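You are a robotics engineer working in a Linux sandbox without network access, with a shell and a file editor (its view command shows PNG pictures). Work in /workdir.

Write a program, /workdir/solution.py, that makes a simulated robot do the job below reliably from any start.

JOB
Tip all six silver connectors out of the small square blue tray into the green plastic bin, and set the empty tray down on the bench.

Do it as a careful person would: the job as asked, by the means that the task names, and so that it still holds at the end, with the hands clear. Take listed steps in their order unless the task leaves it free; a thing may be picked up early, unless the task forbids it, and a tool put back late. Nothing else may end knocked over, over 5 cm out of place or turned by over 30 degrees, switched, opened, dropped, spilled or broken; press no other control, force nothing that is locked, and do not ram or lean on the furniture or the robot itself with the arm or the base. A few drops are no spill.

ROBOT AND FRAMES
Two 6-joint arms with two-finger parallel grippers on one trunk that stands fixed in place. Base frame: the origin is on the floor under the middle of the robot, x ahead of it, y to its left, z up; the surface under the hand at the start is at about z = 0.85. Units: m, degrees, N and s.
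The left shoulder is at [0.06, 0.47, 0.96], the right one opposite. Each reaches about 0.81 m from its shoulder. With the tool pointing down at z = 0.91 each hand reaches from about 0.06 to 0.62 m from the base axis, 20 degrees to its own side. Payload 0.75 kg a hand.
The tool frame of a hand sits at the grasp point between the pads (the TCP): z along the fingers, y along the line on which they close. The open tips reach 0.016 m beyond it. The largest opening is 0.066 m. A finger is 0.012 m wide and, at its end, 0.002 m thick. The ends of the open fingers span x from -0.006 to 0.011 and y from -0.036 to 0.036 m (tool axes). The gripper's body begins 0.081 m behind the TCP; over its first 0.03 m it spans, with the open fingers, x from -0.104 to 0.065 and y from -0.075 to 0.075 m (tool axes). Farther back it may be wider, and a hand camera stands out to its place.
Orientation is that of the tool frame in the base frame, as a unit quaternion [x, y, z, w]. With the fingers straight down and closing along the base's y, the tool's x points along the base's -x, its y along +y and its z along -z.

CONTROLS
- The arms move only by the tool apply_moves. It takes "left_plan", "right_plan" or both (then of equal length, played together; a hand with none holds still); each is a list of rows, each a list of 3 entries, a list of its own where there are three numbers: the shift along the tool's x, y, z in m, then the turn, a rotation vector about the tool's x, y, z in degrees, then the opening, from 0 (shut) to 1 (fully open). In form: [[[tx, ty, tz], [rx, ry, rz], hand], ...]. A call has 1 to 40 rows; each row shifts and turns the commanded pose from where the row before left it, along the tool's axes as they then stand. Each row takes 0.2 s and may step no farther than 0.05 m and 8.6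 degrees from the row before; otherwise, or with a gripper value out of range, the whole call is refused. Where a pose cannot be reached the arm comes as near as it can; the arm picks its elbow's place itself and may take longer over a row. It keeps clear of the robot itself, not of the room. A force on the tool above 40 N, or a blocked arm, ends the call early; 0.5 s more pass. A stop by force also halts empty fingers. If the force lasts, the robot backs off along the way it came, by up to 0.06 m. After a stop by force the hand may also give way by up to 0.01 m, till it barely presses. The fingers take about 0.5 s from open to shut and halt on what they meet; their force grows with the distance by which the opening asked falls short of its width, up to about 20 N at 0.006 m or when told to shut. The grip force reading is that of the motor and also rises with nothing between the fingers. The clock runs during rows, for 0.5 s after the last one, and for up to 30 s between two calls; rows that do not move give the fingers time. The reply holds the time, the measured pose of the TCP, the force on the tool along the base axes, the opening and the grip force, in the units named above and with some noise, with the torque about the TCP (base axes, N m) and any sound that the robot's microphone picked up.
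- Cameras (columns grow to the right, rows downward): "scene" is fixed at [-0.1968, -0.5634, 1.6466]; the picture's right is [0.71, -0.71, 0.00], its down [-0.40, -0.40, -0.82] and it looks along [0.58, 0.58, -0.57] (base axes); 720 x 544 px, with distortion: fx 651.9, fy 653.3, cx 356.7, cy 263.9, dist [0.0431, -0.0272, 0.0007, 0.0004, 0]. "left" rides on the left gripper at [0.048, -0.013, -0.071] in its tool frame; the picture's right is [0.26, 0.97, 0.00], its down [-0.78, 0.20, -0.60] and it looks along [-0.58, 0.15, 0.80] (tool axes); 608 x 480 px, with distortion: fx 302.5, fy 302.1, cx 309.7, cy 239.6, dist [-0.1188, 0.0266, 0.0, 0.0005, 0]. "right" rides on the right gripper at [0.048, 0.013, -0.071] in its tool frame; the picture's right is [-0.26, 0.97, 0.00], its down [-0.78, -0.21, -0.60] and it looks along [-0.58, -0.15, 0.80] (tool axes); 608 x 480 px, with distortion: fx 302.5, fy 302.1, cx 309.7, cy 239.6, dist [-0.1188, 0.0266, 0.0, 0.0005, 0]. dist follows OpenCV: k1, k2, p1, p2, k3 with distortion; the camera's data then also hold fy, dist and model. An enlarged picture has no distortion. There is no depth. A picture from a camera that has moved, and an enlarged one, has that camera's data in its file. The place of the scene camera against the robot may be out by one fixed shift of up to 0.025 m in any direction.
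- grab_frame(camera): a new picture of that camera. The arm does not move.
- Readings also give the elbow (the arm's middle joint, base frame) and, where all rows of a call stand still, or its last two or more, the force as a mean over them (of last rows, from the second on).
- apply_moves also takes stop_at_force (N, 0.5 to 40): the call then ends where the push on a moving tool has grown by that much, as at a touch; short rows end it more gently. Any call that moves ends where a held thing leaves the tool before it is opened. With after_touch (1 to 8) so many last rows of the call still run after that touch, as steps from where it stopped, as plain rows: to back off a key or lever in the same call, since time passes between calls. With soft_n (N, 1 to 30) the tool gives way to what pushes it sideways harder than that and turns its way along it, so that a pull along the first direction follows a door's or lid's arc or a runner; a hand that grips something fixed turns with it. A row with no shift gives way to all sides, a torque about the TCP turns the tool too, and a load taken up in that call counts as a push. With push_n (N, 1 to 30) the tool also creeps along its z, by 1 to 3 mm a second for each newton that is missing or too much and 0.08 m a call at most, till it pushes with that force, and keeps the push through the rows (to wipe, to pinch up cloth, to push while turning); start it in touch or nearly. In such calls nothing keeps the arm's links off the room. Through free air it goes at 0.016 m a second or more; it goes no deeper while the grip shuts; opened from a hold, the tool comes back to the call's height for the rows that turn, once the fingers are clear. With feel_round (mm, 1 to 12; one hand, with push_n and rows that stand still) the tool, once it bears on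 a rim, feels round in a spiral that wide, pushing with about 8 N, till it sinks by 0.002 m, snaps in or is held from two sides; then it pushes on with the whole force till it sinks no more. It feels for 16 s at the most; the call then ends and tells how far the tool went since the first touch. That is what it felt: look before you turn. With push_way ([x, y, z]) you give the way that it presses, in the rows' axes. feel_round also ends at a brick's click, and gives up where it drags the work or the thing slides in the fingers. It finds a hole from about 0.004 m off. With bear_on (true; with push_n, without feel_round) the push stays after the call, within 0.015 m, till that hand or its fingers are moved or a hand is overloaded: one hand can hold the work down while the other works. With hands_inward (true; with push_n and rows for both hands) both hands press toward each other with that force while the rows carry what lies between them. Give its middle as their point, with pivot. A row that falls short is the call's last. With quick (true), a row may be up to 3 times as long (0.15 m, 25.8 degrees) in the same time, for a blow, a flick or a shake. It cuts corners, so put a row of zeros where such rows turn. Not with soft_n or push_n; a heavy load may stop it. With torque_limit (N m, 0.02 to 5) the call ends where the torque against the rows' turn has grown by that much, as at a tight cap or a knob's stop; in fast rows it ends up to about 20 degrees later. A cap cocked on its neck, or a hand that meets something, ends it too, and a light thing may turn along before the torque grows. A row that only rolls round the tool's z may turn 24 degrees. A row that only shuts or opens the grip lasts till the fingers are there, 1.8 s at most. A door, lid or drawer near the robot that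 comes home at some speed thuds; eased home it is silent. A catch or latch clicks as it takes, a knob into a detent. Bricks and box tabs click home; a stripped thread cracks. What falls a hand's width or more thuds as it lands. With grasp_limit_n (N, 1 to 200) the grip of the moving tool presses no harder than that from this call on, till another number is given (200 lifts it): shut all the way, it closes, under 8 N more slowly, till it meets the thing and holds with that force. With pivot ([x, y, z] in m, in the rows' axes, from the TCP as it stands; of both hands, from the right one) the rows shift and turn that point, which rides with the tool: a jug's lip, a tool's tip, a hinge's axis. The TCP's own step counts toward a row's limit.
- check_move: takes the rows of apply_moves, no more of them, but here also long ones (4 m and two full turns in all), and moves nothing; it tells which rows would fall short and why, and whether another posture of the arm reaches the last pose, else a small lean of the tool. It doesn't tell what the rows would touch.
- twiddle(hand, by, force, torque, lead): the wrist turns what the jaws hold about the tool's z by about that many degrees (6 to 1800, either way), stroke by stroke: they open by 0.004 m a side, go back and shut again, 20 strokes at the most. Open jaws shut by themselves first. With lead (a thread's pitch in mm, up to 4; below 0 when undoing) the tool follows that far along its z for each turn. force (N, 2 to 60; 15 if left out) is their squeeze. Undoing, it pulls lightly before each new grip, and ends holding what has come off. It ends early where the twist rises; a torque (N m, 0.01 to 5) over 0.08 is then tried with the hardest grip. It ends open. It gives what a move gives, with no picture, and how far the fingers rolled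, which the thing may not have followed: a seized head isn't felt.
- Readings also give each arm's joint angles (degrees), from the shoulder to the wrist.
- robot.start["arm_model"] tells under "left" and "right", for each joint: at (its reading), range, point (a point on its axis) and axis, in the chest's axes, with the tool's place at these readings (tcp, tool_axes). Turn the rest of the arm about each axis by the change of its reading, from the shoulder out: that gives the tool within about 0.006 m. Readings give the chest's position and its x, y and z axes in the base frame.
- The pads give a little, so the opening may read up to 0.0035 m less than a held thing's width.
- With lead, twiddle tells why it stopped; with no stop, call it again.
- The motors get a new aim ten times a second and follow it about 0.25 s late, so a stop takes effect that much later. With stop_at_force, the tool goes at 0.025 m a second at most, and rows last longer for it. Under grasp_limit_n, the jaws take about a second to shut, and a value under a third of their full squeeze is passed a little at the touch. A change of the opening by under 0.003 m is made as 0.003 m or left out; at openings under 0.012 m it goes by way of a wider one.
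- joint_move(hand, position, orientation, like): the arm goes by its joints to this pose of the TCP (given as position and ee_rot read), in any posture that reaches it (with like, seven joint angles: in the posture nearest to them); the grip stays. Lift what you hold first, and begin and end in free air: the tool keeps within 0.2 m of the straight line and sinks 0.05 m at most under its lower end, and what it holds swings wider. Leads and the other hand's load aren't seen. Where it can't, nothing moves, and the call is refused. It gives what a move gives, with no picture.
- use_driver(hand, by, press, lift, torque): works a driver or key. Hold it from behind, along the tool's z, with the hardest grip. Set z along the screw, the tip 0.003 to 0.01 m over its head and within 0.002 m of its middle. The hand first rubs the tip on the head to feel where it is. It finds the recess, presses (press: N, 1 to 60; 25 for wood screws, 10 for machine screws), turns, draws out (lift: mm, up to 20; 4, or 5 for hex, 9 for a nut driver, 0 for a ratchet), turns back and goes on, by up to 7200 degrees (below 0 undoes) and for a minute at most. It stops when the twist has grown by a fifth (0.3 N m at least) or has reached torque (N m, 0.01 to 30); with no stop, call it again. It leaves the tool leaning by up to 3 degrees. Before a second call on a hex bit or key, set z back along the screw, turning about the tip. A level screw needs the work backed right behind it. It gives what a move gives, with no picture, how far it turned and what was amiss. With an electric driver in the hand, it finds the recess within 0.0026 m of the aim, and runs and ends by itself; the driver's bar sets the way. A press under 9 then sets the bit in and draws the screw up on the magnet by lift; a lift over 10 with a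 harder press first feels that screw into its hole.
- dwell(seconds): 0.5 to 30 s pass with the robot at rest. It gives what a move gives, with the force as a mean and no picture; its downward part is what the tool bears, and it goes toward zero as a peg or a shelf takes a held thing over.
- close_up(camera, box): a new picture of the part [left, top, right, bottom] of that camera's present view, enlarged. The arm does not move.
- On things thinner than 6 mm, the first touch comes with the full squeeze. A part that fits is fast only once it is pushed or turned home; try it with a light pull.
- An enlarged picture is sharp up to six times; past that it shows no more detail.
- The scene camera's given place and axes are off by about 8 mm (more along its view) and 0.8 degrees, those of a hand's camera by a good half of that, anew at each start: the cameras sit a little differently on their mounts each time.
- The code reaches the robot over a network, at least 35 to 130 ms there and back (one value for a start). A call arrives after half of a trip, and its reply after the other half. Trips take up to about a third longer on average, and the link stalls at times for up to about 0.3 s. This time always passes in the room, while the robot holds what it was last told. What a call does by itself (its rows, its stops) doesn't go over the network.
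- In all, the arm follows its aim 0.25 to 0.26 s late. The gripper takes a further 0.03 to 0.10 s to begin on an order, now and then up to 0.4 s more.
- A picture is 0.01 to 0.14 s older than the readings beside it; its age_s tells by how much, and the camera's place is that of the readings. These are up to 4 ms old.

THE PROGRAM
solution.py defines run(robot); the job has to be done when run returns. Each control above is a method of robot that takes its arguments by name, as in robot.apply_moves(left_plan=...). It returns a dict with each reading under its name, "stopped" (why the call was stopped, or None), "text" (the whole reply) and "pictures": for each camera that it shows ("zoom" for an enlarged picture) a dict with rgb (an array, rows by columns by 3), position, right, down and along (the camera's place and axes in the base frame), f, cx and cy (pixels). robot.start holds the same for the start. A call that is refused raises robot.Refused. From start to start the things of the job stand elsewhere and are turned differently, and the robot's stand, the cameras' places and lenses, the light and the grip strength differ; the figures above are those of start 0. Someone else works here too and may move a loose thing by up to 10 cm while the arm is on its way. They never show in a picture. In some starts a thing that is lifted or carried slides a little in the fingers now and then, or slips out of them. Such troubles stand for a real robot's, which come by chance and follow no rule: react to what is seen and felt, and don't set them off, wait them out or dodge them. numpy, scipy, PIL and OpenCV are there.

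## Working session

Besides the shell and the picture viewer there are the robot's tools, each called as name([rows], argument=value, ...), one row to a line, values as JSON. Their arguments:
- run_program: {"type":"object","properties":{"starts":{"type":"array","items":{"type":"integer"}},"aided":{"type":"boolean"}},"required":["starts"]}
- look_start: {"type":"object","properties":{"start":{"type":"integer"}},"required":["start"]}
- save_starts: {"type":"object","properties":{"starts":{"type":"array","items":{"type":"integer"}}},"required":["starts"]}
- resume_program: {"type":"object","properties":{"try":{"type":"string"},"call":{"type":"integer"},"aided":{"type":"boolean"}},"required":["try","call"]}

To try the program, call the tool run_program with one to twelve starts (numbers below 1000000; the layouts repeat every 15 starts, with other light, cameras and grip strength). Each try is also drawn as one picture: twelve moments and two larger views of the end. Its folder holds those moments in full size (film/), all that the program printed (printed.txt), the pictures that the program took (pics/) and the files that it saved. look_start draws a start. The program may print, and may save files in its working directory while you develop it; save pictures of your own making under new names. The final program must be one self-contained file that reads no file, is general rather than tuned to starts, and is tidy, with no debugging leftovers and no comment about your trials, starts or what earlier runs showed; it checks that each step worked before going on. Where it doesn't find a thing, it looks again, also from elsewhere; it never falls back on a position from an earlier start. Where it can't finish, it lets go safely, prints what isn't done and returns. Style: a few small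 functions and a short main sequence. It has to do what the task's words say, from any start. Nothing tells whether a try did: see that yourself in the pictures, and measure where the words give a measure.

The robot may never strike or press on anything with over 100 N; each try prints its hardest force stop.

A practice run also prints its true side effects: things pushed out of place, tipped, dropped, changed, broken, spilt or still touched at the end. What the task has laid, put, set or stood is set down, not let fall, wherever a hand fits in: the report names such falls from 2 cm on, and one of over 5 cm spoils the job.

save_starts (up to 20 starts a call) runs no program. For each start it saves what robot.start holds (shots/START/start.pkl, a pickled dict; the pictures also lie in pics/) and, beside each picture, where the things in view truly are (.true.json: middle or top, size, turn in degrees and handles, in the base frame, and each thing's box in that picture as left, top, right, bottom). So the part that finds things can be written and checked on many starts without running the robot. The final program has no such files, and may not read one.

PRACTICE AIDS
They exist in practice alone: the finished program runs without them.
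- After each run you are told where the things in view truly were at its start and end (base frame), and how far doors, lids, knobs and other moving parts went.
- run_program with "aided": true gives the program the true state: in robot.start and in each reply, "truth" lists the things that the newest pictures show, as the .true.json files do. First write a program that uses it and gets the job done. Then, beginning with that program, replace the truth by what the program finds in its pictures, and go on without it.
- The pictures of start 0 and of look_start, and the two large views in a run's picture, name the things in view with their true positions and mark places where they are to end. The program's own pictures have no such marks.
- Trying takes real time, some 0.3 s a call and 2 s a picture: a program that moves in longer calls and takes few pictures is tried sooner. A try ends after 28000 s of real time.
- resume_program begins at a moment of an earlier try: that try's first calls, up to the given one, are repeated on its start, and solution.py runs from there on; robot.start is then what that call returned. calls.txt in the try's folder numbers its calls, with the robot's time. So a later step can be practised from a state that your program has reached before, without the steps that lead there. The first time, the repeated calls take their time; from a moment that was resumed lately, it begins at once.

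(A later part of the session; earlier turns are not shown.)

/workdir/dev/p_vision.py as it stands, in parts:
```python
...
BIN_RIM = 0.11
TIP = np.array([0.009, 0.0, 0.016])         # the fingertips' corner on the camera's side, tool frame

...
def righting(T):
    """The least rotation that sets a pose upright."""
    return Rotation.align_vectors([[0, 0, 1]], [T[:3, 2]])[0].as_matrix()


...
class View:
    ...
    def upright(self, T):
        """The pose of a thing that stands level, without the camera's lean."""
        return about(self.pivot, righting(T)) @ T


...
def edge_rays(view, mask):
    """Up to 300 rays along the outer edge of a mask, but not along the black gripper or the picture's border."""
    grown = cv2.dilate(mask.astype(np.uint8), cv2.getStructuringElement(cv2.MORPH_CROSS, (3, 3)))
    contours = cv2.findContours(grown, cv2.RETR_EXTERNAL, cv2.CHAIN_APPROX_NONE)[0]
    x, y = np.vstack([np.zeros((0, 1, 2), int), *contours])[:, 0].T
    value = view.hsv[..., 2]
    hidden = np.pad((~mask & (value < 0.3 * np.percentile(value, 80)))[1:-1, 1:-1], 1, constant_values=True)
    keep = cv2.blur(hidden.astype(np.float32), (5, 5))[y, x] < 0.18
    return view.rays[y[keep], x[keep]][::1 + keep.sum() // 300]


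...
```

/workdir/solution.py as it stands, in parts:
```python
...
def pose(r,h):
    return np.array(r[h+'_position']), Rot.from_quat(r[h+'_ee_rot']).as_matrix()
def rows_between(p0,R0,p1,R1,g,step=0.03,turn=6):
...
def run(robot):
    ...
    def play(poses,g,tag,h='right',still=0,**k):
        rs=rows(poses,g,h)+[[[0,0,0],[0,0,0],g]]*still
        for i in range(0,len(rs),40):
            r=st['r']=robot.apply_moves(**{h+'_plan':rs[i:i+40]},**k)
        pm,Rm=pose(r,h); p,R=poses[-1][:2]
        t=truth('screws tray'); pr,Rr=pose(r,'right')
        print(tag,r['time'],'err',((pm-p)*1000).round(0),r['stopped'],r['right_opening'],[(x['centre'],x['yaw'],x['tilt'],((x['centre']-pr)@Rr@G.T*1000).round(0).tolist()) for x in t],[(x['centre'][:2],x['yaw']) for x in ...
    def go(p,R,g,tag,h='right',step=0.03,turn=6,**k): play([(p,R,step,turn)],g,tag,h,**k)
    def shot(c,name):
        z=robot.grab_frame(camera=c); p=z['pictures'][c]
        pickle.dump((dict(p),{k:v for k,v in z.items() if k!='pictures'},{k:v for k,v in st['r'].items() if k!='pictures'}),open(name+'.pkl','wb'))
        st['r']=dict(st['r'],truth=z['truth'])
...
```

```bash
cd /workdir/dev; cat > core.py <<'EOF'
"""Tip the connectors out of the blue tray into the green bin and put the tray back on the bench.

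The right hand pinches one wall of the tray and rolls it over the bin; the left hand's camera watches the bin.
"""
from collections import namedtuple
from itertools import product

import cv2
import numpy as np
from scipy.optimize import least_squares
from scipy.spatial.transform import Rotation

BENCH = 0.85
HALF, WALL, RIM = 0.055, 0.0035, 0.016      # the tray's half side, wall and height
BIN_RIM = 0.11
CARRY = BENCH + BIN_RIM + 0.04              # height of the tray's underside on its way
WRIST, ARM = 0.2, 0.585                     # TCP to wrist; farthest the wrist is taken from the shoulder
PINCH_OPENING = 0.018

# Tool frame: the fingertips' corner on the camera's side, and the outer corners of camera, rail, motor and wrist.
TIP = np.array([0.009, 0.0, 0.016])
GRIPPER = np.array([*product([0.065], (-0.013, 0.013), [-0.084]),
                    *product((-0.025, 0.025), (-0.075, 0.075), (-0.073, -0.105)),
                    *product([-0.108], (-0.024, 0.024), (-0.09, -0.137)),
                    *product((-0.035, 0.035), (-0.035, 0.035), (-0.15, -0.22))])

# A thing has its origin in the middle of its underside. hues: OpenCV hue; yaws: first guesses;
# distance: how far a hand camera stays off to see it whole.
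Thing = namedtuple("Thing", "name corners hues yaws distance")
TRAY = Thing("tray", np.array(list(product((-HALF, HALF), (-HALF, HALF), (0, RIM)))),
             (98, 120), range(0, 90, 30), 0.28)
BIN = Thing("bin", np.array([(x, y, z) for x in (-0.085, 0.085) for y, z in
                             ((-0.1, 0), (0.1, 0), (0.1, BIN_RIM), (-0.05, BIN_RIM), (-0.1, 0.055))]),
            (36, 80), range(0, 360, 45), 0.40)

# seen: the pose as the camera has it; pose: set upright; edge, fill: how well the outline matches (0 to 1).
Sighting = namedtuple("Sighting", "view seen pose edge fill")


class Setback(Exception):
    """A step went wrong, and can be tried again."""


class Impossible(Exception):
    """The job cannot be finished."""


# ---------------------------------------------------------------- poses (4 x 4 matrices)

def pose(place=(0, 0, 0), rotation=np.eye(3)):
    T = np.eye(4)
    T[:3, :3], T[:3, 3] = rotation, place
    return T


def turn(axes, *degrees):
    return Rotation.from_euler(axes, np.squeeze(degrees), degrees=True).as_matrix()


def aim(heading, slant):
    """Tool axes with the fingers slanted from straight down toward the heading."""
    return turn("ZY", heading, -slant) @ np.diag([-1.0, 1.0, -1.0])


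def about(point, rotation):
    return pose(point - rotation @ point, rotation)


def apply(T, points):
    return np.asarray(points, float) @ T[:3, :3].T + T[:3, 3]


def raised(T, by):
    return pose((0, 0, by)) @ T


def bearing(vector):
    return np.degrees(np.arctan2(vector[1], vector[0]))


def apart(A, B):
    return np.linalg.norm(A[:3, 3] - B[:3, 3])


def righting(T):
    """The least rotation that sets a pose upright."""
    return Rotation.align_vectors([[0, 0, 1]], [T[:3, 2]])[0].as_matrix()


def camera_pose(picture):
    return pose(picture["position"], np.transpose([picture["right"], picture["down"], picture["along"]]))


# ---------------------------------------------------------------- seeing

class View:
    """One picture, with the ray of each pixel in the base frame. The camera may lean about the pivot."""

    def __init__(self, picture, camera=None, pivot=None):
        camera = camera_pose(picture) if camera is None else camera
        self.f, self.eye = picture["f"], camera[:3, 3]
        self.pivot = self.eye if pivot is None else pivot
        hsv = cv2.cvtColor(cv2.GaussianBlur(picture["rgb"], (0, 0), 0.7), cv2.COLOR_RGB2HSV)
        self.hue, self.saturation, self.value = np.moveaxis(hsv.astype(int), 2, 0)
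        self.black = self.value < 0.3 * np.percentile(self.value, 80)
        lens = np.array([[self.f, 0, picture["cx"]], [0, picture.get("fy", self.f), picture["cy"]], [0, 0, 1]])
        pixels = np.indices(hsv.shape[:2], float)[::-1].reshape(2, -1).T.copy()
        flat = cv2.undistortPoints(pixels[:, None], lens, np.array(picture.get("dist", [0] * 5), float))
        rays = flat[:, 0] @ camera[:3, :2].T + camera[:3, 2]
        self.rays = (rays / np.linalg.norm(rays, axis=1, keepdims=True)).reshape(hsv.shape)

    def coloured(self, thing):
        return ((self.hue >= thing.hues[0]) & (self.hue <= thing.hues[1])
                & (self.saturation >= 65) & (self.saturation * self.value >= 20 * 255))

    def scale(self, T):
        """Pixels to the metre at a pose."""
        return self.f / np.linalg.norm(T[:3, 3] - self.eye)

    def on_level(self, rays, z, T=np.eye(4)):
        """Where rays meet the plane at height z in the frame T, in that frame."""
        eye, rays = apply(np.linalg.inv(T), self.eye), rays @ T[:3, :3]
        return eye + rays * (z - eye[2]) / np.minimum(rays[..., 2:], -1e-6)

    def outside(self, thing, T, rays):
        """How many pixels each ray passes outside the outline of a thing at pose T (below 0: inside)."""
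        sight = apply(T, thing.corners) - self.eye
        first, second = np.triu_indices(len(sight), 1)
        planes = np.cross(sight[first], sight[second])
        planes /= np.linalg.norm(planes, axis=1, keepdims=True)
        planes = np.vstack([planes, -planes])
        planes = planes[(planes @ sight.T).max(axis=1) < 1e-9]
        return self.f * (rays @ planes.T).max(axis=-1, initial=-1)

    def edge_rays(self, mask):
        """Up to 300 rays along the outer edge of a mask, but not along the black gripper or the picture's border."""
        grown = cv2.dilate(mask.astype(np.uint8), cv2.getStructuringElement(cv2.MORPH_CROSS, (3, 3)))
        contours = cv2.findContours(grown, cv2.RETR_EXTERNAL, cv2.CHAIN_APPROX_NONE)[0]
        x, y = np.vstack([np.zeros((0, 1, 2), int), *contours])[:, 0].T
        hidden = np.pad((self.black & ~mask)[1:-1, 1:-1], 1, constant_values=True)
        keep = cv2.blur(hidden.astype(np.float32), (5, 5))[y, x] < 0.18
        return self.rays[y[keep], x[keep]][::1 + keep.sum() // 300]

    def upright(self, T):
        """The pose of a thing that stands level, without the camera's lean."""
        return about(self.pivot, righting(T)) @ T


def largest_patch(mask):
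    labels = cv2.connectedComponents(mask.astype(np.uint8))[1]
    return labels == 1 + np.bincount(labels.ravel(), minlength=2)[1:].argmax()


def without_specks(mask, size=3):
    return cv2.morphologyEx(mask.astype(np.uint8), cv2.MORPH_OPEN, np.ones((size, size), np.uint8)) > 0


def fit(view, thing, rays, guess, doubt, tolerances):
    """The pose near guess whose outline follows the edge rays, to finer and finer tolerances (pixels).

    doubt: of the thing's x, y, z (m) and yaw, and of the camera's lean (degrees)."""
    sigma = np.array([*doubt[:3], *np.radians([doubt[3], doubt[4], doubt[4]])])
    level, lean = view.upright(guess), righting(guess).T

    def seen(x):
        x = x * sigma
        tilt = Rotation.from_rotvec([x[4], x[5], 0]).as_matrix() @ lean
        return about(view.pivot, tilt) @ level @ pose(x[:3], Rotation.from_rotvec([0, 0, x[3]]).as_matrix())

    def misfit(x, tolerance):
        miss = view.outside(thing, seen(x), rays) / tolerance
        return np.concatenate([0.5 * np.sign(miss) * np.sqrt(np.log1p(miss ** 2)), x])

    x = np.zeros(6)
    for tolerance in tolerances:
        x = least_squares(misfit, x, args=(tolerance,), method="lm", max_nfev=120, xtol=1e-3, ftol=1e-4).x
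    return seen(x)


def rated(view, thing, T, mask):
    """A sighting, rated by the share of the mask's edge on the outline and of the outline filled by the mask."""
    rays = view.edge_rays(mask)
    inside = (view.outside(thing, T, view.rays[::2, ::2]) < 0) & (mask | ~view.black)[::2, ::2]
    if len(rays) < 20 or not inside.any():
        return Sighting(view, T, view.upright(T), 0.0, 0.0)
    edge = np.mean(abs(view.outside(thing, T, rays)) < max(2, 0.0012 * view.scale(T)))
    return Sighting(view, T, view.upright(T), edge, mask[::2, ::2][inside].mean())


def sightings(view, thing, lean):
    """Each patch on the bench with the thing's colour and about its size, the best match first."""
    _, labels, stats, _ = cv2.connectedComponentsWithStats(view.coloured(thing).astype(np.uint8))
    size, found = np.ptp(thing.corners, axis=0), []
    for label in np.flatnonzero(stats[1:, cv2.CC_STAT_AREA] > 150) + 1:
        mask = labels == label
        x, y, _ = view.on_level(view.rays[mask].mean(axis=0), BENCH + size[2] / 2)
        place = pose((x, y, BENCH))
        area = mask.sum() / view.scale(place) ** 2
        if 0.1 < x < 0.8 and abs(y) < 0.8 and 0.15 < area / (size[0] * size[1]) < 3:
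            rays = view.edge_rays(mask)
            fits = [fit(view, thing, rays[::3], place @ pose(rotation=turn("z", yaw)),
                        (0.1, 0.1, 0.006, 60, lean), (0.01 * view.scale(place), 2)) for yaw in thing.yaws]
            T = min(fits, key=lambda T: np.minimum(abs(view.outside(thing, T, rays)), 3).sum())
            found.append(rated(view, thing, fit(view, thing, rays, T, (0.03, 0.03, 0.005, 10, lean / 2), [1]), mask))
    return sorted(found, key=lambda s: -s.edge * s.fill)


def follow(view, thing, guess, doubt):
    """A sighting of a thing that should be close to guess."""
    reach = 2.5 * max(doubt[:3]) * view.scale(guess)
    mask = largest_patch(view.coloured(thing) & (view.outside(thing, guess, view.rays) < reach))
    return rated(view, thing, fit(view, thing, view.edge_rays(mask), guess, doubt, (reach / 4, 4, 1.5)), mask)


def contents(tray):
    """Points (tray frame) of whatever lies in a sighted tray."""
    view = tray.view
    points = view.on_level(view.rays, RIM, tray.seen)
    other = (abs(points[..., :2]).max(axis=-1) < HALF - WALL) & ~view.coloured(TRAY) & ~view.black
    return points[without_specks(other, round(0.004 * view.scale(tray.seen)))]


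def camera_shift(view, brightest, tool):
    """How far a hand camera sits from its given place (tool axes), from the open fingertips; None if unclear.

    brightest: each pixel's highest value in pictures from several poses, in which only the fingers stay dark."""
    rays, eye = view.rays @ tool[:3, :3], apply(np.linalg.inv(tool), view.eye)
    across, wanted = [], []
    for side in (-1, 1):
        tip = TIP + [0, side * 0.0335, 0]
        sight = (tip - eye) / np.linalg.norm(tip - eye)
        near = rays @ sight > np.cos(0.25)
        dark = brightest < np.percentile(brightest[near], [3, 50]) @ [0.6, 0.4]
        finger = rays[largest_patch(without_specks(near & dark))]
        if not len(finger):
            return None
        ray = finger[np.argmax(finger @ (np.cross(sight, [0, -1, 0]) - [0, side * 0.45, 0]))]
        across.append(np.eye(3) - np.outer(ray, ray))
        wanted.append(across[-1] @ (tip - eye))
    shift, miss = np.linalg.lstsq(np.vstack(across), np.concatenate(wanted), rcond=None)[:2]
    return shift if miss[0] < 0.0012 ** 2 and np.linalg.norm(shift) < 0.02 else None


# ---------------------------------------------------------------- the hands

class Hand:
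    """One arm with its gripper and camera. Poses are given as they truly lie: without the hand's seen lean."""

    def __init__(self, robot, name):
        self.robot, self.name = robot, name
        self.shoulder = np.add(robot.start["chest position"], robot.start["arm_model"][name]["point"][1])
        self.note(robot.start)
        self.home = self.command = self.reading
        self.asked_opening = self.opening
        picture = robot.start["pictures"][name]
        self.mount = np.linalg.inv(self.reading) @ camera_pose(picture)
        self.brightest = View(picture).value
        self.lean, self.shift = np.eye(3), np.zeros(3)

    def note(self, reply):
        rotation = Rotation.from_quat(reply[self.name + "_ee_rot"]).as_matrix()
        self.reading = pose(reply[self.name + "_position"], rotation)
        self.opening = reply[self.name + "_opening"]

    @property
    def tool(self):
        return about(self.reading[:3, 3], self.lean) @ self.reading

    @property
    def holds_wall(self):
        return self.asked_opening == 0 and 0.0008 < self.opening < WALL + 0.002

    def overreach(self, T):
        return np.linalg.norm(apply(T, (0, 0, -WRIST)) - self.shoulder) - ARM

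    def play(self, rows):
        for first in range(0, len(rows), 40):
            plan = [[*row, min(1.0, self.asked_opening / 0.066)] for row in rows[first:first + 40]]
            reply = self.robot.apply_moves(**{self.name + "_plan": plan})
            self.note(reply)
            if reply["stopped"]:
                self.command = self.reading
                raise Setback(reply["stopped"])

    def move(self, *targets, step=0.035, swing=7, onward=False):
        """Go through the poses in straight lines. onward: the arm goes on as it came, trailing by as much."""
        start = here = self.reading if onward else self.command
        rows = []
        for target in targets:
            target = about(target[:3, 3], self.lean.T) @ target
            shift = target[:3, 3] - here[:3, 3]
            spin = Rotation.from_matrix(here[:3, :3].T @ target[:3, :3]).as_rotvec(degrees=True)
            count = int(max(np.linalg.norm(shift) / step, np.linalg.norm(spin) / swing)) + 1
            for row in range(count):
                axes = here[:3, :3] @ Rotation.from_rotvec(spin * row / count, degrees=True).as_matrix()
                rows.append([(shift @ axes / count).tolist(), (spin / count).tolist()])
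            here = target
        self.command = self.command @ np.linalg.inv(start) @ here
        self.play(rows)
        if apart(self.command, self.reading) > 0.045:
            self.command = self.reading
            raise Setback(f"the {self.name} hand fell short")

    def grip(self, opening):
        self.asked_opening = opening
        self.play([[[0, 0, 0], [0, 0, 0]]] * 3)

    def travel(self, target):
        """Go to a pose high above the bench with open fingers, rising clear of things first."""
        if self.tool[2, 3] < CARRY:
            self.move(raised(self.tool, CARRY + 0.04 - self.tool[2, 3]))
        self.asked_opening, self.lean = 0.066, np.eye(3)
        self.move(target)

    def look(self):
        picture = self.robot.grab_frame(camera=self.name)["pictures"][self.name]
        self.reading = camera_pose(picture) @ np.linalg.inv(self.mount)
        if self.opening > 0.065:
            view = View(picture)
            self.brightest = np.maximum(self.brightest, view.value)
            shift = camera_shift(view, self.brightest, self.reading)
            self.shift = self.shift if shift is None else shift
        return View(picture, self.tool @ pose(self.shift) @ self.mount, self.reading[:3, 3])

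    def look_at(self, place, distance, least_slant=-10):
        """A view with the place between the open fingertips, from as steeply above as the arm reaches."""
        sight = TIP - self.mount[:3, 3]
        point = self.mount[:3, 3] + distance * sight / np.linalg.norm(sight)
        for slant in range(least_slant, 45, 5):
            axes = aim(bearing(place - self.shoulder), slant)
            target = pose(place - axes @ point, axes)
            target[2, 3] = max(target[2, 3], CARRY + 0.04)
            if self.overreach(target) < 0:
                break
        self.travel(target)
        return self.look()

    def level_by(self, sighting):
        """Take the hand's lean from a thing that stands level."""
        self.lean = righting(sighting.seen) @ self.lean
        return sighting.pose


# ---------------------------------------------------------------- the steps

def likely_places(hand, thing, last):
    """Where the thing was last seen, where the scene camera sees the like, then all over the hand's side."""
    if last is not None:
        yield last[:3, 3]
    scene = View(hand.robot.grab_frame(camera="scene")["pictures"]["scene"])
    yield from (s.pose[:3, 3] for s in sightings(scene, thing, 1) if s.edge * s.fill > 0.2)
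    for y, x in product((0.15, 0.0, 0.3), (0.35, 0.52)):
        yield np.array([x, y * np.sign(hand.shoulder[1]), BENCH])


def find(hand, thing, last=None, wanted=lambda sighting: True):
    """A clear sighting from above by the hand's camera."""
    visited = []
    for likely in likely_places(hand, thing, last):
        queue = [likely]
        while queue and len(visited) < 16:
            place = queue.pop(0)
            if any(np.linalg.norm(place - other) < 0.03 for other in visited):
                continue
            visited.append(place)
            found = sightings(hand.look_at(place, thing.distance), thing, 3)
            for s in found:
                if np.linalg.norm(s.pose[:3, 3] - place) < 0.06 and s.edge * s.fill > 0.62 and wanted(s):
                    return s
            queue += [s.pose[:3, 3] for s in found if s.edge * s.fill > 0.35]
    raise Impossible(f"the {thing.name} was not found")


def grip_pose(wall, back=0.0, up=0.0):
    """The tool, in the tray's frame, slanted along +x with its fingers astride the wall at +y (1) or -y (-1)."""
    axes = aim(0, 50)
    return pose([0.004 - back, wall * (HALF - WALL / 2 + 0.002), 0.004 + up] - axes @ TIP, axes)


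def choose_grip(hand, tray, attempt):
    """The tray's pose, turned so that its +x is the way to come in, and the wall to pinch."""
    points, options = contents(tray), []
    for quarter, wall in product(range(0, 360, 90), (-1, 1)):
        turned = tray.pose @ pose(rotation=turn("z", quarter))
        off = (bearing(turned[:3, 0]) - bearing(turned[:3, 3] - hand.shoulder) + 20 + 180) % 360 - 180
        x, y, _ = (points @ turn("z", quarter)).T
        in_the_way = np.sum((abs(x + 0.008) < 0.022) & (y * wall > HALF - 0.015)) / tray.view.scale(tray.seen) ** 2
        if abs(off) < 80 and hand.overreach(turned @ grip_pose(wall)) < 0:
            options.append((abs(off) / 90 + (wall > 0) + in_the_way / 0.00005, turned, wall))
    if not options:
        raise Impossible("the tray is out of reach")
    return sorted(options, key=lambda option: option[0])[attempt % len(options)][1:]


def pinch(hand, tray, wall):
    """Slide the fingers in astride the wall, looking at each stage, and shut them. Returns the tool's pose."""
    hand.move(tray @ grip_pose(wall, 0.10, 0.07))
    near = [s for s in sightings(hand.look(), TRAY, 3) if apart(s.pose, tray) < 0.05 and s.edge * s.fill > 0.4]
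    if not near:
        raise Setback("the tray is no longer where it was")
    seen = hand.level_by(near[0])
    tray = seen @ pose(rotation=turn("z", 90 * round(bearing(seen[:3, :3].T @ tray[:3, 0]) / 90)))
    hand.asked_opening = PINCH_OPENING
    for stage, (back, up) in enumerate([(0.055, 0.042), (0.03, 0.026), (0.018, 0.019)]):
        hand.move(tray @ grip_pose(wall, back, up), step=0.012, onward=stage > 0)
        sighting = follow(hand.look(), TRAY, tray, (0.001, 0.008, 0.0005, 1, 0.1))
        if sighting.fill < 0.7 or sighting.edge < 0.25 or apart(sighting.pose, tray) > 0.015:
            raise Setback("the tray is no longer where it was")
        tray = hand.level_by(sighting)
    if abs((np.linalg.inv(tray) @ hand.tool - grip_pose(wall))[1, 3]) > 0.005:
        raise Setback("the fingers are not over the tray's wall")
    hand.move(tray @ grip_pose(wall, -0.002, -0.008), step=0.006, onward=True)
    hand.grip(0)
    if not hand.holds_wall:
        raise Setback("the fingers did not get the tray's wall")
    return hand.tool


def check_hold(hand, wall):
    """Make sure by feel and by sight that the tray is in the fingers."""
    held = follow(hand.look(), TRAY, hand.tool @ np.linalg.inv(grip_pose(wall)), (0.005, 0.005, 0.005, 3, 3))
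    if not hand.holds_wall or held.fill < 0.7:
        raise Setback("the tray is not in the fingers")


def pour_pose(hand, bin_pose, wall, tilt):
    """The tool's pose with the tray rolled by tilt, its far lip over the bin's middle and all above the bin's rim."""
    grip, rolled = grip_pose(wall), turn("x", wall * tilt)
    outward = bearing(bin_pose[:3, 3] - hand.shoulder)
    axes = turn("z", outward + wall * 25 - bearing(rolled @ grip[:3, 2])) @ rolled
    lip = np.array([0, -wall * HALF, RIM])
    lowest = ((np.vstack([TRAY.corners, apply(grip, GRIPPER)]) - lip) @ axes.T)[:, 2].min()
    tool = pose([*bin_pose[:2, 3], BENCH + BIN_RIM + 0.025 - lowest] - axes @ lip, axes) @ grip
    short = max(0, 1.05 * hand.overreach(tool))
    if short > 0.045:
        raise Impossible("the bin is out of reach")
    return pose(turn("z", outward) @ [-short, 0, 0]) @ tool


def watch_bin(watcher, last=None):
    """Find the bin from above, then stand aside. Returns its pose, and a test that it has not been moved since."""
    bin_pose = find(watcher, BIN, last).pose
    view = watcher.look_at(bin_pose[:3, 3] + [0, 0, BIN_RIM / 2], 0.46, least_slant=15)
    before = follow(view, BIN, bin_pose, (0.015, 0.015, 0.006, 4, 3))

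    def unmoved():
        now = follow(watcher.look(), BIN, before.seen, (0.01, 0.01, 0.001, 2, 0.1))
        return apart(now.seen, bin_pose @ np.linalg.inv(bin_pose) @ before.seen) < 0.01 and now.edge * now.fill > 0.4

    return bin_pose, unmoved


def tip_out(hand, bin_pose, wall):
    tilts = np.linspace(0, 120, 16)
    path = [pour_pose(hand, bin_pose, wall, tilt) for tilt in tilts]
    for first in range(1, len(path), 3):
        hand.move(*path[first:first + 3], step=0.02, swing=4, onward=True)
    hand.grip(0)
    hand.move(*path[-2::-2])


def set_down(hand, place):
    """Lower the held tray till the tool is back where it pinched, and let go."""
    if hand.tool[2, 3] > place[2, 3] + 0.06:
        hand.move(raised(hand.tool, 0.02), raised(place, CARRY - BENCH + 0.01), step=0.025, swing=5)
    hand.move(raised(place, 0.03), step=0.02)
    hand.move(raised(place, -0.003), step=0.007, onward=True)
    hand.grip(PINCH_OPENING)


def empty_tray_once(hand, watcher, tray, bin_pose, unmoved, attempt):
    turned, wall = choose_grip(hand, tray, attempt)
    place = pinch(hand, turned, wall)
    try:
        hand.move(raised(place, CARRY - BENCH + 0.02), step=0.015)
        check_hold(hand, wall)
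        hand.move(raised(pour_pose(hand, bin_pose, wall, 0), 0.03), step=0.025, swing=5)
        if not unmoved():
            raise Setback("the bin has been moved")
        hand.move(pour_pose(hand, bin_pose, wall, 0))
        tip_out(hand, bin_pose, wall)
    finally:
        if hand.holds_wall:
            set_down(hand, place)


def run(robot):
    hand, watcher = Hand(robot, "right"), Hand(robot, "left")
    try:
        bin_pose, unmoved = watch_bin(watcher)
        tray = find(hand, TRAY, wanted=lambda s: len(contents(s)) > 0)
        for attempt in range(6):
            try:
                if not unmoved():
                    bin_pose, unmoved = watch_bin(watcher, bin_pose)
                empty_tray_once(hand, watcher, tray, bin_pose, unmoved, 0)
            except Setback as setback:
                print("Trying again:", setback)
                hand.grip(PINCH_OPENING)
            tray = find(hand, TRAY, tray.pose)
            if not len(contents(tray)):
                print("Done")
                break
        else:
            print("Not done: connectors are still in the tray")
    except (Impossible, Setback) as reason:
        print("Not done:", reason)
    find(watcher, BIN, bin_pose)
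    for each in (hand, watcher):
        each.travel(each.home)
EOF
cat > debug.py <<'EOF'


# ======== development only ========
import pickle as _pk, sys as _sys, traceback as _tb
np.set_printoptions(precision=4, suppress=True, linewidth=200)
_log = open('log.txt', 'w')
def _p(*a): print(*a, file=_log, flush=True)
def _who():
    f = _sys._getframe(2); n = []
    while f and len(n) < 3:
        if f.f_code.co_name not in ('play', 'move', 'look', '_run', 'run', '_w', 'travel', 'look_at', '<listcomp>', '<genexpr>') and f.f_globals is globals(): n.append(f.f_code.co_name)
        f = f.f_back
    return n[0] if n else 'run'
class _R:
    def __init__(s, r): s.r, s.start, s.Refused, s.n, s.truth = r, r.start, r.Refused, 0, None
    def __getattr__(s, k):
        def call(**kw):
            z = getattr(s.r, k)(**kw); s.n += 1; t = ''
            if 'truth' in z:
                s.truth = z['truth']
                t = [(x['name'][-4:], x['centre'], x['yaw'], x['tilt']) for x in z['truth'] if x['name'] in ('screws tray', 'returns bin')]
            if k == 'grab_frame':
                _pk.dump((dict(z['pictures'][kw['camera']]), z.get('truth')), open(f'p{s.n:03d}.pkl', 'wb'))
                _p(s.n, 'PIC', kw['camera'], _who(), t)
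            elif k == 'apply_moves':
                h = 'left' if 'left_plan' in kw else 'right'; H = _hands[h]
                _p(s.n, z['time'], h[0], _who(), len(kw[h + '_plan']), z[h + '_position'], 'trail', ((z[h + '_position'] - H.command[:3, 3]) * 1000).round().astype(int), 'o', z[h + '_opening'], 'F', z[h + '_force'], z['stopped'] or '', z.get('heard', ''), t)
            return z
        return call
_hands = {}
_init = Hand.__init__
def _i(self, robot, name): _init(self, robot, name); _hands[name] = self
Hand.__init__ = _i
_rated = rated
def rated(view, thing, T, mask):
    s = _rated(view, thing, T, mask); x = ''
    if thing is TRAY and 'right' in _hands:
        x = 'tip', (apply(np.linalg.inv(T) @ _hands['right'].tool, TIP) * 1000).round(1)
    if s.edge * s.fill > .15: _p('     see', thing.name, s.pose[:3, 3].round(4), 'yaw %.1f' % bearing(s.pose[:3, 0]), 'lean', Rotation.from_matrix(righting(T).T).as_rotvec(degrees=True)[:2].round(1), 'e %.2f f %.2f' % (s.edge, s.fill), *x)
    return s
_run = run
def run(robot):
    try: _run(_R(robot))
    except Exception: _p(_tb.format_exc()); raise
    _p('shifts', [h.shift.round(4) for h in _hands.values()])
EOF
cat core.py debug.py > ../solution.py; python -c "import core"
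```

```text
(no output)
```

run_program(starts=[0,8], aided=true)

```text
start 0: the program ran to its end; ended at 66 s after 42 calls; force stops 0; side effects: none; picture: runs/007_start0/film.png
truly, at the start (base frame, m): screws tray middle [0.35, -0.1, 0.858], turned -180.0 degrees; returns bin middle [0.295, 0.132, 0.905], turned -40.0 degrees; camera connector middle [0.375, -0.078, 0.867], turned -180.0 degrees; camera connector middle [0.35, -0.078, 0.867], turned -180.0 degrees; camera connector middle [0.325, -0.078, 0.867], turned -180.0 degrees; camera connector middle [0.375, -0.122, 0.867], turned -180.0 degrees; camera connector middle [0.35, -0.122, 0.867], turned -180.0 degrees; camera connector middle [0.325, -0.122, 0.867], turned -180.0 degrees; charger box middle [0.515, 0.445, 0.91], turned -86.0 degrees; solid state drive box middle [0.507, -0.405, 0.861], turned 0.0 degrees; hub box middle [0.515, -0.565, 0.865], turned -90.0 degrees; mouse box middle [0.52, 0.595, 0.875], turned 0.0 degrees; battery box middle [0.515, 0.335, 0.877], turned -96.0 degrees; scan station power switch middle [0.593, -0.415, 0.892], turned to 50.0 degrees (shut 0.0, open 50.0); label printer power switch middle [0.636, 0.497, 0.901], turned to 50.0 degrees (shut 0.0, open 50.0); stock terminal 0 key middle [0.631, -0.559, 0.883], slid to -0.0 (shut 0.0, open 0.004)
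truly, at the end (base frame, m): screws tray middle [0.353, -0.104, 0.858], turned 179.0 degrees; returns bin middle [0.295, 0.132, 0.905], turned -41.0 degrees; camera connector middle [0.362, 0.145, 0.86], turned 91.0 degrees; camera connector middle [0.352, 0.128, 0.86], turned 50.0 degrees; camera connector middle [0.343, 0.081, 0.86], turned 170.0 degrees; camera connector middle [0.322, 0.145, 0.86], turned 52.0 degrees; camera connector middle [0.195, 0.105, 0.86], turned -150.0 degrees; camera connector middle [0.233, 0.082, 0.86], turned 150.0 degrees; charger box middle [0.515, 0.445, 0.91], turned -86.0 degrees; solid state drive box middle [0.507, -0.405, 0.861], turned 0.0 degrees; hub box middle [0.515, -0.565, 0.865], turned -90.0 degrees; mouse box middle [0.52, 0.595, 0.875], turned 0.0 degrees; battery box middle [0.515, 0.335, 0.877], turned -96.0 degrees; scan station power switch middle [0.593, -0.415, 0.892], turned to 50.0 degrees (shut 0.0, open 50.0); label printer power switch middle [0.636, 0.497, 0.901], turned to 50.0 degrees (shut 0.0, open 50.0); stock terminal 0 key middle [0.631, -0.559, 0.883], slid to -0.0 (shut 0.0, open 0.004)
truly, parts that move: scan station power switch turns from 0 (shut) to 50 (open) degrees: 50 at the start, 50 to 50 on the way, 50 at the end; label printer power switch turns from 0 (shut) to 50 (open) degrees: 50 at the start, 50 to 50 on the way, 50 at the end; stock terminal 0 key slides from 0 (shut) to 4 (open) mm: -0 at the start, -0 to -0 on the way, -0 at the end; stock terminal 1 key slides from 0 (shut) to 4 (open) mm: -0 at the start, -0 to -0 on the way, -0 at the end; order carton first long flap turns from 0 (shut) to 105 (open) degrees: 100.6 at the start, 100.6 to 100.6 on the way, 100.6 at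 the end; order carton second end flap turns from 0 (shut) to 105 (open) degrees: 109.5 at the start, 109.5 to 109.5 on the way, 109.5 at the end; parcel scale power switch turns from 0 (shut) to 50 (open) degrees: 50 at the start, 50 to 50 on the way, 50 at the end; parcel scale tare key slides from 0 (shut) to 4 (open) mm: -0 at the start, -0 to -0 on the way, -0 at the end
Done

start 8: the program ran to its end; ended at 65 s after 42 calls; force stops 0; side effects: none; picture: runs/007_start8/film.png
truly, at the start (base frame, m): screws tray middle [0.45, -0.15, 0.858], turned 180.0 degrees; returns bin middle [0.436, 0.057, 0.905], turned -103.0 degrees; camera connector middle [0.475, -0.128, 0.867], turned 180.0 degrees; camera connector middle [0.45, -0.128, 0.867], turned 180.0 degrees; camera connector middle [0.425, -0.128, 0.867], turned 180.0 degrees; camera connector middle [0.475, -0.172, 0.867], turned 180.0 degrees; camera connector middle [0.45, -0.172, 0.867], turned 180.0 degrees; camera connector middle [0.425, -0.172, 0.867], turned 180.0 degrees; charger box middle [0.615, 0.395, 0.91], turned -86.0 degrees; mouse box middle [0.62, 0.545, 0.875], turned 0.0 degrees
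truly, at the end (base frame, m): screws tray middle [0.45, -0.147, 0.858], turned -179.0 degrees; returns bin middle [0.436, 0.056, 0.905], turned -102.0 degrees; camera connector middle [0.403, 0.092, 0.867], turned -138.0 degrees; camera connector middle [0.472, 0.06, 0.86], turned 130.0 degrees; camera connector middle [0.341, 0.014, 0.86], turned -3.0 degrees; camera connector middle [0.441, 0.044, 0.86], turned -176.0 degrees; camera connector middle [0.414, 0.08, 0.86], turned 158.0 degrees; camera connector middle [0.343, 0.048, 0.86], turned 167.0 degrees; charger box middle [0.615, 0.395, 0.91], turned -86.0 degrees; mouse box middle [0.62, 0.545, 0.875], turned 0.0 degrees
truly, parts that move: order carton first long flap turns from 0 (shut) to 105 (open) degrees: 100.6 at the start, 100.6 to 100.6 on the way, 100.6 at the end; scan station power switch turns from 0 (shut) to 50 (open) degrees: 50 at the start, 50 to 50 on the way, 50 at the end; order carton second end flap turns from 0 (shut) to 105 (open) degrees: 109.5 at the start, 109.5 to 109.5 on the way, 109.5 at the end; parcel scale power switch turns from 0 (shut) to 50 (open) degrees: 50 at the start, 50 to 50 on the way, 50 at the end; parcel scale tare key slides from 0 (shut) to 4 (open) mm: -0 at the start, -0 to -0 on the way, -0 at the end; order carton first end flap turns from 0 (shut) to 105 (open) degrees: 109.6 at the start, 109.6 to 109.6 on the way, 109.6 at the end
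Done
```

```bash
cd /workdir; cut -c1-215 runs/007_start0/log.txt | sed "s/, ('s bin.*//; s/(' bin'.*//"; grep -n "see tray\|pinch" runs/007_start8/log.txt | cut -c1-150 | head -24
```

```text
1 PIC scene likely_places [('tray', [0.35, -0.1, 0.858], -180.0, 0), 
     see bin [0.2912 0.1149 0.8551] yaw -39.7 lean [ 0.5 -0.2] e 1.00 f 0.92
2 3.4 l find 10 [0.2236, 0.1433, 1.1608] trail [ 0  0 -1] o 0.066 F [-8.0, 18.3, -15.3]   [('tray', [0.35, -0.1, 0.858], -180.0, 0), 
3 PIC left find [('tray', [0.35, -0.1, 0.858], -180.0, 0), 
     see bin [0.287  0.1395 0.8491] yaw -41.4 lean [-3.4  0.9] e 0.92 f 0.98
4 5.7 l watch_bin 6 [0.1209, 0.2891, 1.2007] trail [ 0 -5 -2] o 0.066 F [3.2, -5.8, 12.1]   [('tray', [0.35, -0.1, 0.858], -180.0, 0), 
5 PIC left watch_bin [('tray', [0.35, -0.1, 0.858], -180.0, 0), 
     see bin [0.2832 0.1307 0.8509] yaw -41.1 lean [-1.1  1.9] e 0.99 f 0.98
6 PIC scene likely_places [('tray', [0.35, -0.1, 0.858], -180.0, 0), 
     see tray [ 0.3751 -0.0855  0.8466] yaw 90.2 lean [-0.7  0.5] e 1.00 f 0.84 tip [-379.    80.1  301.1]
     see tray [ 0.5161 -0.4301  0.8511] yaw 0.3 lean [ 0.1 -0.3] e 0.65 f 0.50 tip [-227.2  -39.9  288.5]
7 9.2 r find 12 [0.3373, -0.0989, 1.0358] trail [ 1 -4 -4] o 0.066 F [-14.7, -20.7, -11.7]   [('tray', [0.35, -0.1, 0.858], -180.0, 0), 
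8 PIC right find [('tray', [0.35, -0.1, 0.858], -180.0, 0), 
     see tray [ 0.3528 -0.1031  0.8496] yaw 94.8 lean [-1.5 -1. ] e 1.00 f 0.89 tip [ -2.1  23.  172. ]
     see tray [ 0.5466 -0.3936  0.8501] yaw 4.3 lean [-0.3 -0.2] e 0.77 f 0.84 tip [-194.4  301.5  171.6]
9 PIC left unmoved [('tray', [0.35, -0.1, 0.858], -180.0, 0), 
     see bin [0.2838 0.1304 0.8509] yaw -41.1 lean [-1.1  1.9] e 1.00 f 0.99
10 12.7 r pinch 11 [0.2574, -0.1654, 0.9443] trail [2 1 4] o 0.066 F [2.1, 2.2, 5.0]   [('tray', [0.35, -0.1, 0.858], -180.0, 0), 
11 PIC right pinch [('tray', [0.35, -0.1, 0.858], -180.0, 0), 
     see tray [ 0.3517 -0.0877  0.8555] yaw 3.5 lean [-4.6 -2.2] e 0.69 f 0.88 tip [-92.8 -70.3  70.8]
     see tray [ 0.5439 -0.3974  0.8524] yaw -2.2 lean [-6.2 -0.8] e 0.75 f 0.54 tip [-288.7  223.7   74.1]
12 14.6 r pinch 5 [0.2962, -0.1505, 0.9176] trail [-1 -4 -1] o 0.018 F [-5.0, -12.5, 3.6]   [('tray', [0.35, -0.1, 0.858], -180.0, 0), 
13 PIC right pinch [('tray', [0.35, -0.1, 0.858], -180.0, 0), 
     see tray [ 0.3516 -0.0893  0.8546] yaw 3.6 lean [-0.   0.1] e 0.59 f 0.86 tip [-52.2 -57.6  45.2]
14 16.0 r pinch 3 [0.3225, -0.1467, 0.9025] trail [-1 -4 -1] o 0.018 F [-6.2, -11.8, 3.1]   [('tray', [0.35, -0.1, 0.858], -180.0, 0), 
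15 PIC right pinch [('tray', [0.35, -0.1, 0.858], -180.0, 0), 
     see tray [ 0.3516 -0.0909  0.8542] yaw 3.8 lean [-0.  0.] e 0.49 f 0.87 tip [-25.8 -53.8  30.5]
16 17.2 r pinch 2 [0.3336, -0.1468, 0.8957] trail [-2 -4  0] o 0.018 F [-6.1, -11.9, 3.4]   [('tray', [0.35, -0.1, 0.858], -180.0, 0), 
17 PIC right pinch [('tray', [0.35, -0.1, 0.858], -180.0, 0), 
     see tray [ 0.3518 -0.0916  0.8541] yaw 3.9 lean [-0.  0.] e 0.45 f 0.87 tip [-15.  -53.8  24.1]
18 19.3 r pinch 6 [0.3583, -0.1433, 0.8753] trail [ 2 -1  7] o 0.018 F [-7.0, -10.3, 11.0]   [('tray', [0.35, -0.1, 0.858], -180.0, 0), 
19 20.7 r grip 3 [0.3591, -0.1428, 0.8756] trail [3 0 8] o 0.0024 F [-5.7, -7.4, 12.2]   [('tray', [0.351, -0.097, 0.858], 180.0, 0), 
20 23.7 r empty_tray_once 12 [0.3599, -0.1434, 1.027] trail [  1  -1 -19] o 0.0022 F [0.5, -1.3, -11.2]   [('tray', [0.35, -0.093, 1.008], -179.0, 1), 
21 PIC right check_hold [('tray', [0.35, -0.093, 1.008], -179.0, 1), 
     see tray [ 0.3583 -0.0932  1.001 ] yaw -0.4 lean [-6.6  3.1] e 0.47 f 0.95 tip [  9.4 -48.1   8.8]
22 26.4 r empty_tray_once 9 [0.3612, 0.0557, 1.0263] trail [ -1  -3 -10] o 0.0024 F [-9.8, -18.8, -4.5]   [('tray', [0.321, 0.091, 1.014], -139.0, 2), 
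23 PIC left unmoved [('tray', [0.321, 0.092, 1.014], -139.0, 2), 
     see bin [0.2839 0.1307 0.8508] yaw -41.0 lean [-1.1  1.9] e 0.82 f 0.93
24 27.4 r empty_tray_once 1 [0.3622, 0.0582, 1.0067] trail [ 0 -1  1] o 0.0024 F [1.1, 3.8, 5.7]   [('tray', [0.322, 0.093, 0.995], -139.0, 2), 
25 29.9 r tip_out 9 [0.3765, 0.0899, 1.0387] trail [  2  -4 -10] o 0.0024 F [-9.4, -22.4, -5.7]   [('tray', [0.333, 0.106, 1.007], -120.0, 22), 
26 32.3 r tip_out 9 [0.3545, 0.1243, 1.083] trail [ 2  1 -9] o 0.0022 F [0.9, 6.9, 4.6]   [('tray', [0.325, 0.125, 1.035], -105.0, 46), 
27 34.7 r tip_out 9 [0.3165, 0.1389, 1.0716] trail [  3   7 -34] o 0.0022 F [6.0, 24.9, -3.6]   [('tray', [0.308, 0.129, 1.013], -97.0, 69), 
28 37.1 r tip_out 9 [0.2689, 0.1352, 1.1102] trail [  2   5 -17] o 0.0022 F [2.8, 15.0, 1.5]   [('tray', [0.287, 0.124, 1.05], -95.0, 93), 
29 39.3 r tip_out 8 [0.2292, 0.1417, 1.1077] trail [ 4 -1 -9] o 0.0022 F [0.6, -16.1, 2.0]  thud, thud, thud [('tray', [0.27, 0.125, 1.058], -98.0, 117), 
30 40.6 r grip 3 [0.2285, 0.1426, 1.1069] trail [  3   0 -10] o 0.0022 F [-0.5, -17.3, 2.2]   [('tray', [0.27, 0.126, 1.057], -98.0, 117), 
31 45.8 r tip_out 23 [0.3637, 0.0622, 0.9833] trail [  1   3 -23] o 0.0022 F [8.2, 22.7, 1.0]   [('tray', [0.323, 0.097, 0.971], -139.0, 3), 
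32 48.4 r set_down 10 [0.3605, -0.1371, 1.023] trail [  1   6 -13] o 0.0022 F [7.4, 15.6, -1.1]   [('tray', [0.351, -0.087, 1.004], -179.0, 2), 
33 50.5 r set_down 7 [0.3608, -0.1408, 0.9093] trail [2 2 4] o 0.0022 F [0.5, 4.0, 5.4]   [('tray', [0.353, -0.094, 0.892], 180.0, 3), 
34 52.3 r set_down 6 [0.3608, -0.143, 0.876] trail [3 2 7] o 0.0022 F [0.4, 3.4, 9.7]   [('tray', [0.353, -0.097, 0.859], 179.0, 1), 
35 53.7 r grip 3 [0.3606, -0.1426, 0.8755] trail [3 2 7] o 0.0183 F [-2.0, 1.0, 7.5]   [('tray', [0.353, -0.104, 0.858], 179.0, 0), 
36 55.3 r find 5 [0.3628, -0.1422, 1.0216] trail [  2   0 -18] o 0.0183 F [0.2, -1.1, -9.1]   [('tray', [0.353, -0.104, 0.858], 179.0, 0), 
37 58.1 r find 11 [0.3137, -0.113, 1.0395] trail [ 0  0 -1] o 0.066 F [-13.5, -18.4, -10.1]   [('tray', [0.353, -0.104, 0.858], 179.0, 0), 
38 PIC right find [('tray', [0.353, -0.104, 0.858], 179.0, 0), 
     see tray [ 0.3585 -0.1036  0.8495] yaw 94.1 lean [-1.8 -0.1] e 1.00 f 0.99 tip [-14.5  53.1 175.6]
     see tray [ 0.5502 -0.3931  0.8495] yaw 3.9 lean [-0.2  0.3] e 0.58 f 0.55 tip [-224.7  286.8  175.7]
39 60.1 l find 5 [0.2176, 0.1676, 1.1539] trail [-1  2 -2] o 0.066 F [-8.1, 13.1, -12.8]   [('tray', [0.353, -0.104, 0.858], 179.0, 0), 
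40 PIC left find [('tray', [0.353, -0.104, 0.858], 179.0, 0), 
     see bin [0.29   0.1387 0.8473] yaw -41.5 lean [-3.4  1.5] e 0.80 f 0.96
41 63.3 r run 11 [0.3048, -0.4694, 1.152] trail [ 4  1 -6] o 0.066 F [0.7, -0.3, -10.5]   [('tray', [0.353, -0.104, 0.858], 179.0, 0), 
42 65.8 l run 9 [0.3, 0.4694, 1.1558] trail [ 0 -1 -3] o 0.066 F [2.0, -1.1, -1.5]   [('tray', [0.353, -0.104, 0.858], 179.0, 0), 
shifts [array([ 0.0035,  0.0063, -0.0056]), array([ 0.0025, -0.0015,  0.0051])]
10:     see tray [ 0.4235 -0.1309  0.8472] yaw 90.1 lean [-0.1 -0.1] e 1.00 f 0.92 tip [-69.1 141.1 355.5]
13:     see tray [ 0.4521 -0.1577  0.8533] yaw 1.4 lean [-0.7  4. ] e 1.00 f 0.91 tip [-80.2  13.8 174.4]
14:     see tray [ 0.6252 -0.4603  0.8483] yaw 2.2 lean [1.3 2.8] e 0.58 f 0.48 tip [-241.7  323.5  179.9]
17:10 11.2 r pinch 11 [0.3522, -0.2131, 0.9456] trail [1 2 1] o 0.0659 F [5.3, 5.4, 0.9]   [('tray', [0.45, -0.15, 0.858], 180.0, 0), (' bin', [0.436,
18:11 PIC right pinch [('tray', [0.45, -0.15, 0.858], 180.0, 0), (' bin', [0.436, 0.057, 0.905], -103.0, 0)]
19:     see tray [ 0.4647 -0.1754  0.8482] yaw 86.8 lean [-2.3  1. ] e 0.82 f 0.92 tip [-42.9 104.   81. ]
20:     see tray [ 0.59   -0.4666  0.8571] yaw 81.4 lean [-4.5  3.8] e 0.47 f 0.74 tip [217.4 266.3  72.5]
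21:12 13.5 r pinch 6 [0.4015, -0.2288, 0.9136] trail [-3 -1  2] o 0.0175 F [-8.9, -9.7, 3.0]   [('tray', [0.45, -0.15, 0.858], 180.0, 0), (' bin', [0.
22:13 PIC right pinch [('tray', [0.45, -0.15, 0.858], 180.0, 0), (' bin', [0.436, 0.057, 0.905], -103.0, 0)]
23:     see tray [ 0.4643 -0.1725  0.849 ] yaw -3.1 lean [ 0.1 -0. ] e 0.79 f 0.93 tip [-53.4 -59.9  48.2]
24:14 15.0 r pinch 3 [0.429, -0.2265, 0.8959] trail [-3 -2  3] o 0.0175 F [-9.6, -8.7, 4.6]   [('tray', [0.45, -0.15, 0.858], 180.0, 0), (' bin', [0.4
25:15 PIC right pinch [('tray', [0.45, -0.15, 0.858], 180.0, 0), (' bin', [0.436, 0.057, 0.905], -103.0, 0)]
26:     see tray [ 0.4641 -0.171   0.8494] yaw -3.2 lean [ 0. -0.] e 0.60 f 0.92 tip [-25.3 -57.6  29.4]
27:16 16.3 r pinch 2 [0.441, -0.2241, 0.8889] trail [-2 -2  2] o 0.0175 F [-9.4, -8.1, 4.0]   [('tray', [0.45, -0.15, 0.858], 180.0, 0), (' bin', [0.4
28:17 PIC right pinch [('tray', [0.45, -0.15, 0.858], 180.0, 0), (' bin', [0.436, 0.057, 0.905], -103.0, 0)]
29:     see tray [ 0.4636 -0.1701  0.8498] yaw -3.3 lean [ 0. -0.] e 0.58 f 0.92 tip [-13.3 -55.1  22.8]
30:18 18.4 r pinch 6 [0.463, -0.2225, 0.8712] trail [ 1  1 11] o 0.0175 F [-9.6, -6.8, 10.4]   [('tray', [0.45, -0.15, 0.858], 180.0, 0), (' bin', [0.
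34:     see tray [ 0.464  -0.1688  1.0013] yaw -2.3 lean [-1.3  0.3] e 0.59 f 0.94 tip [  7.3 -54.    5.2]
53:     see tray [ 0.4479 -0.1543  0.8517] yaw 2.2 lean [-0.4  2.9] e 1.00 f 0.98 tip [-47.4 -11.6 179.5]
54:     see tray [ 0.6087 -0.447   0.8499] yaw 92.6 lean [0.8 0.7] e 0.41 f 0.55 tip [287.9 195.6 181.8]
```

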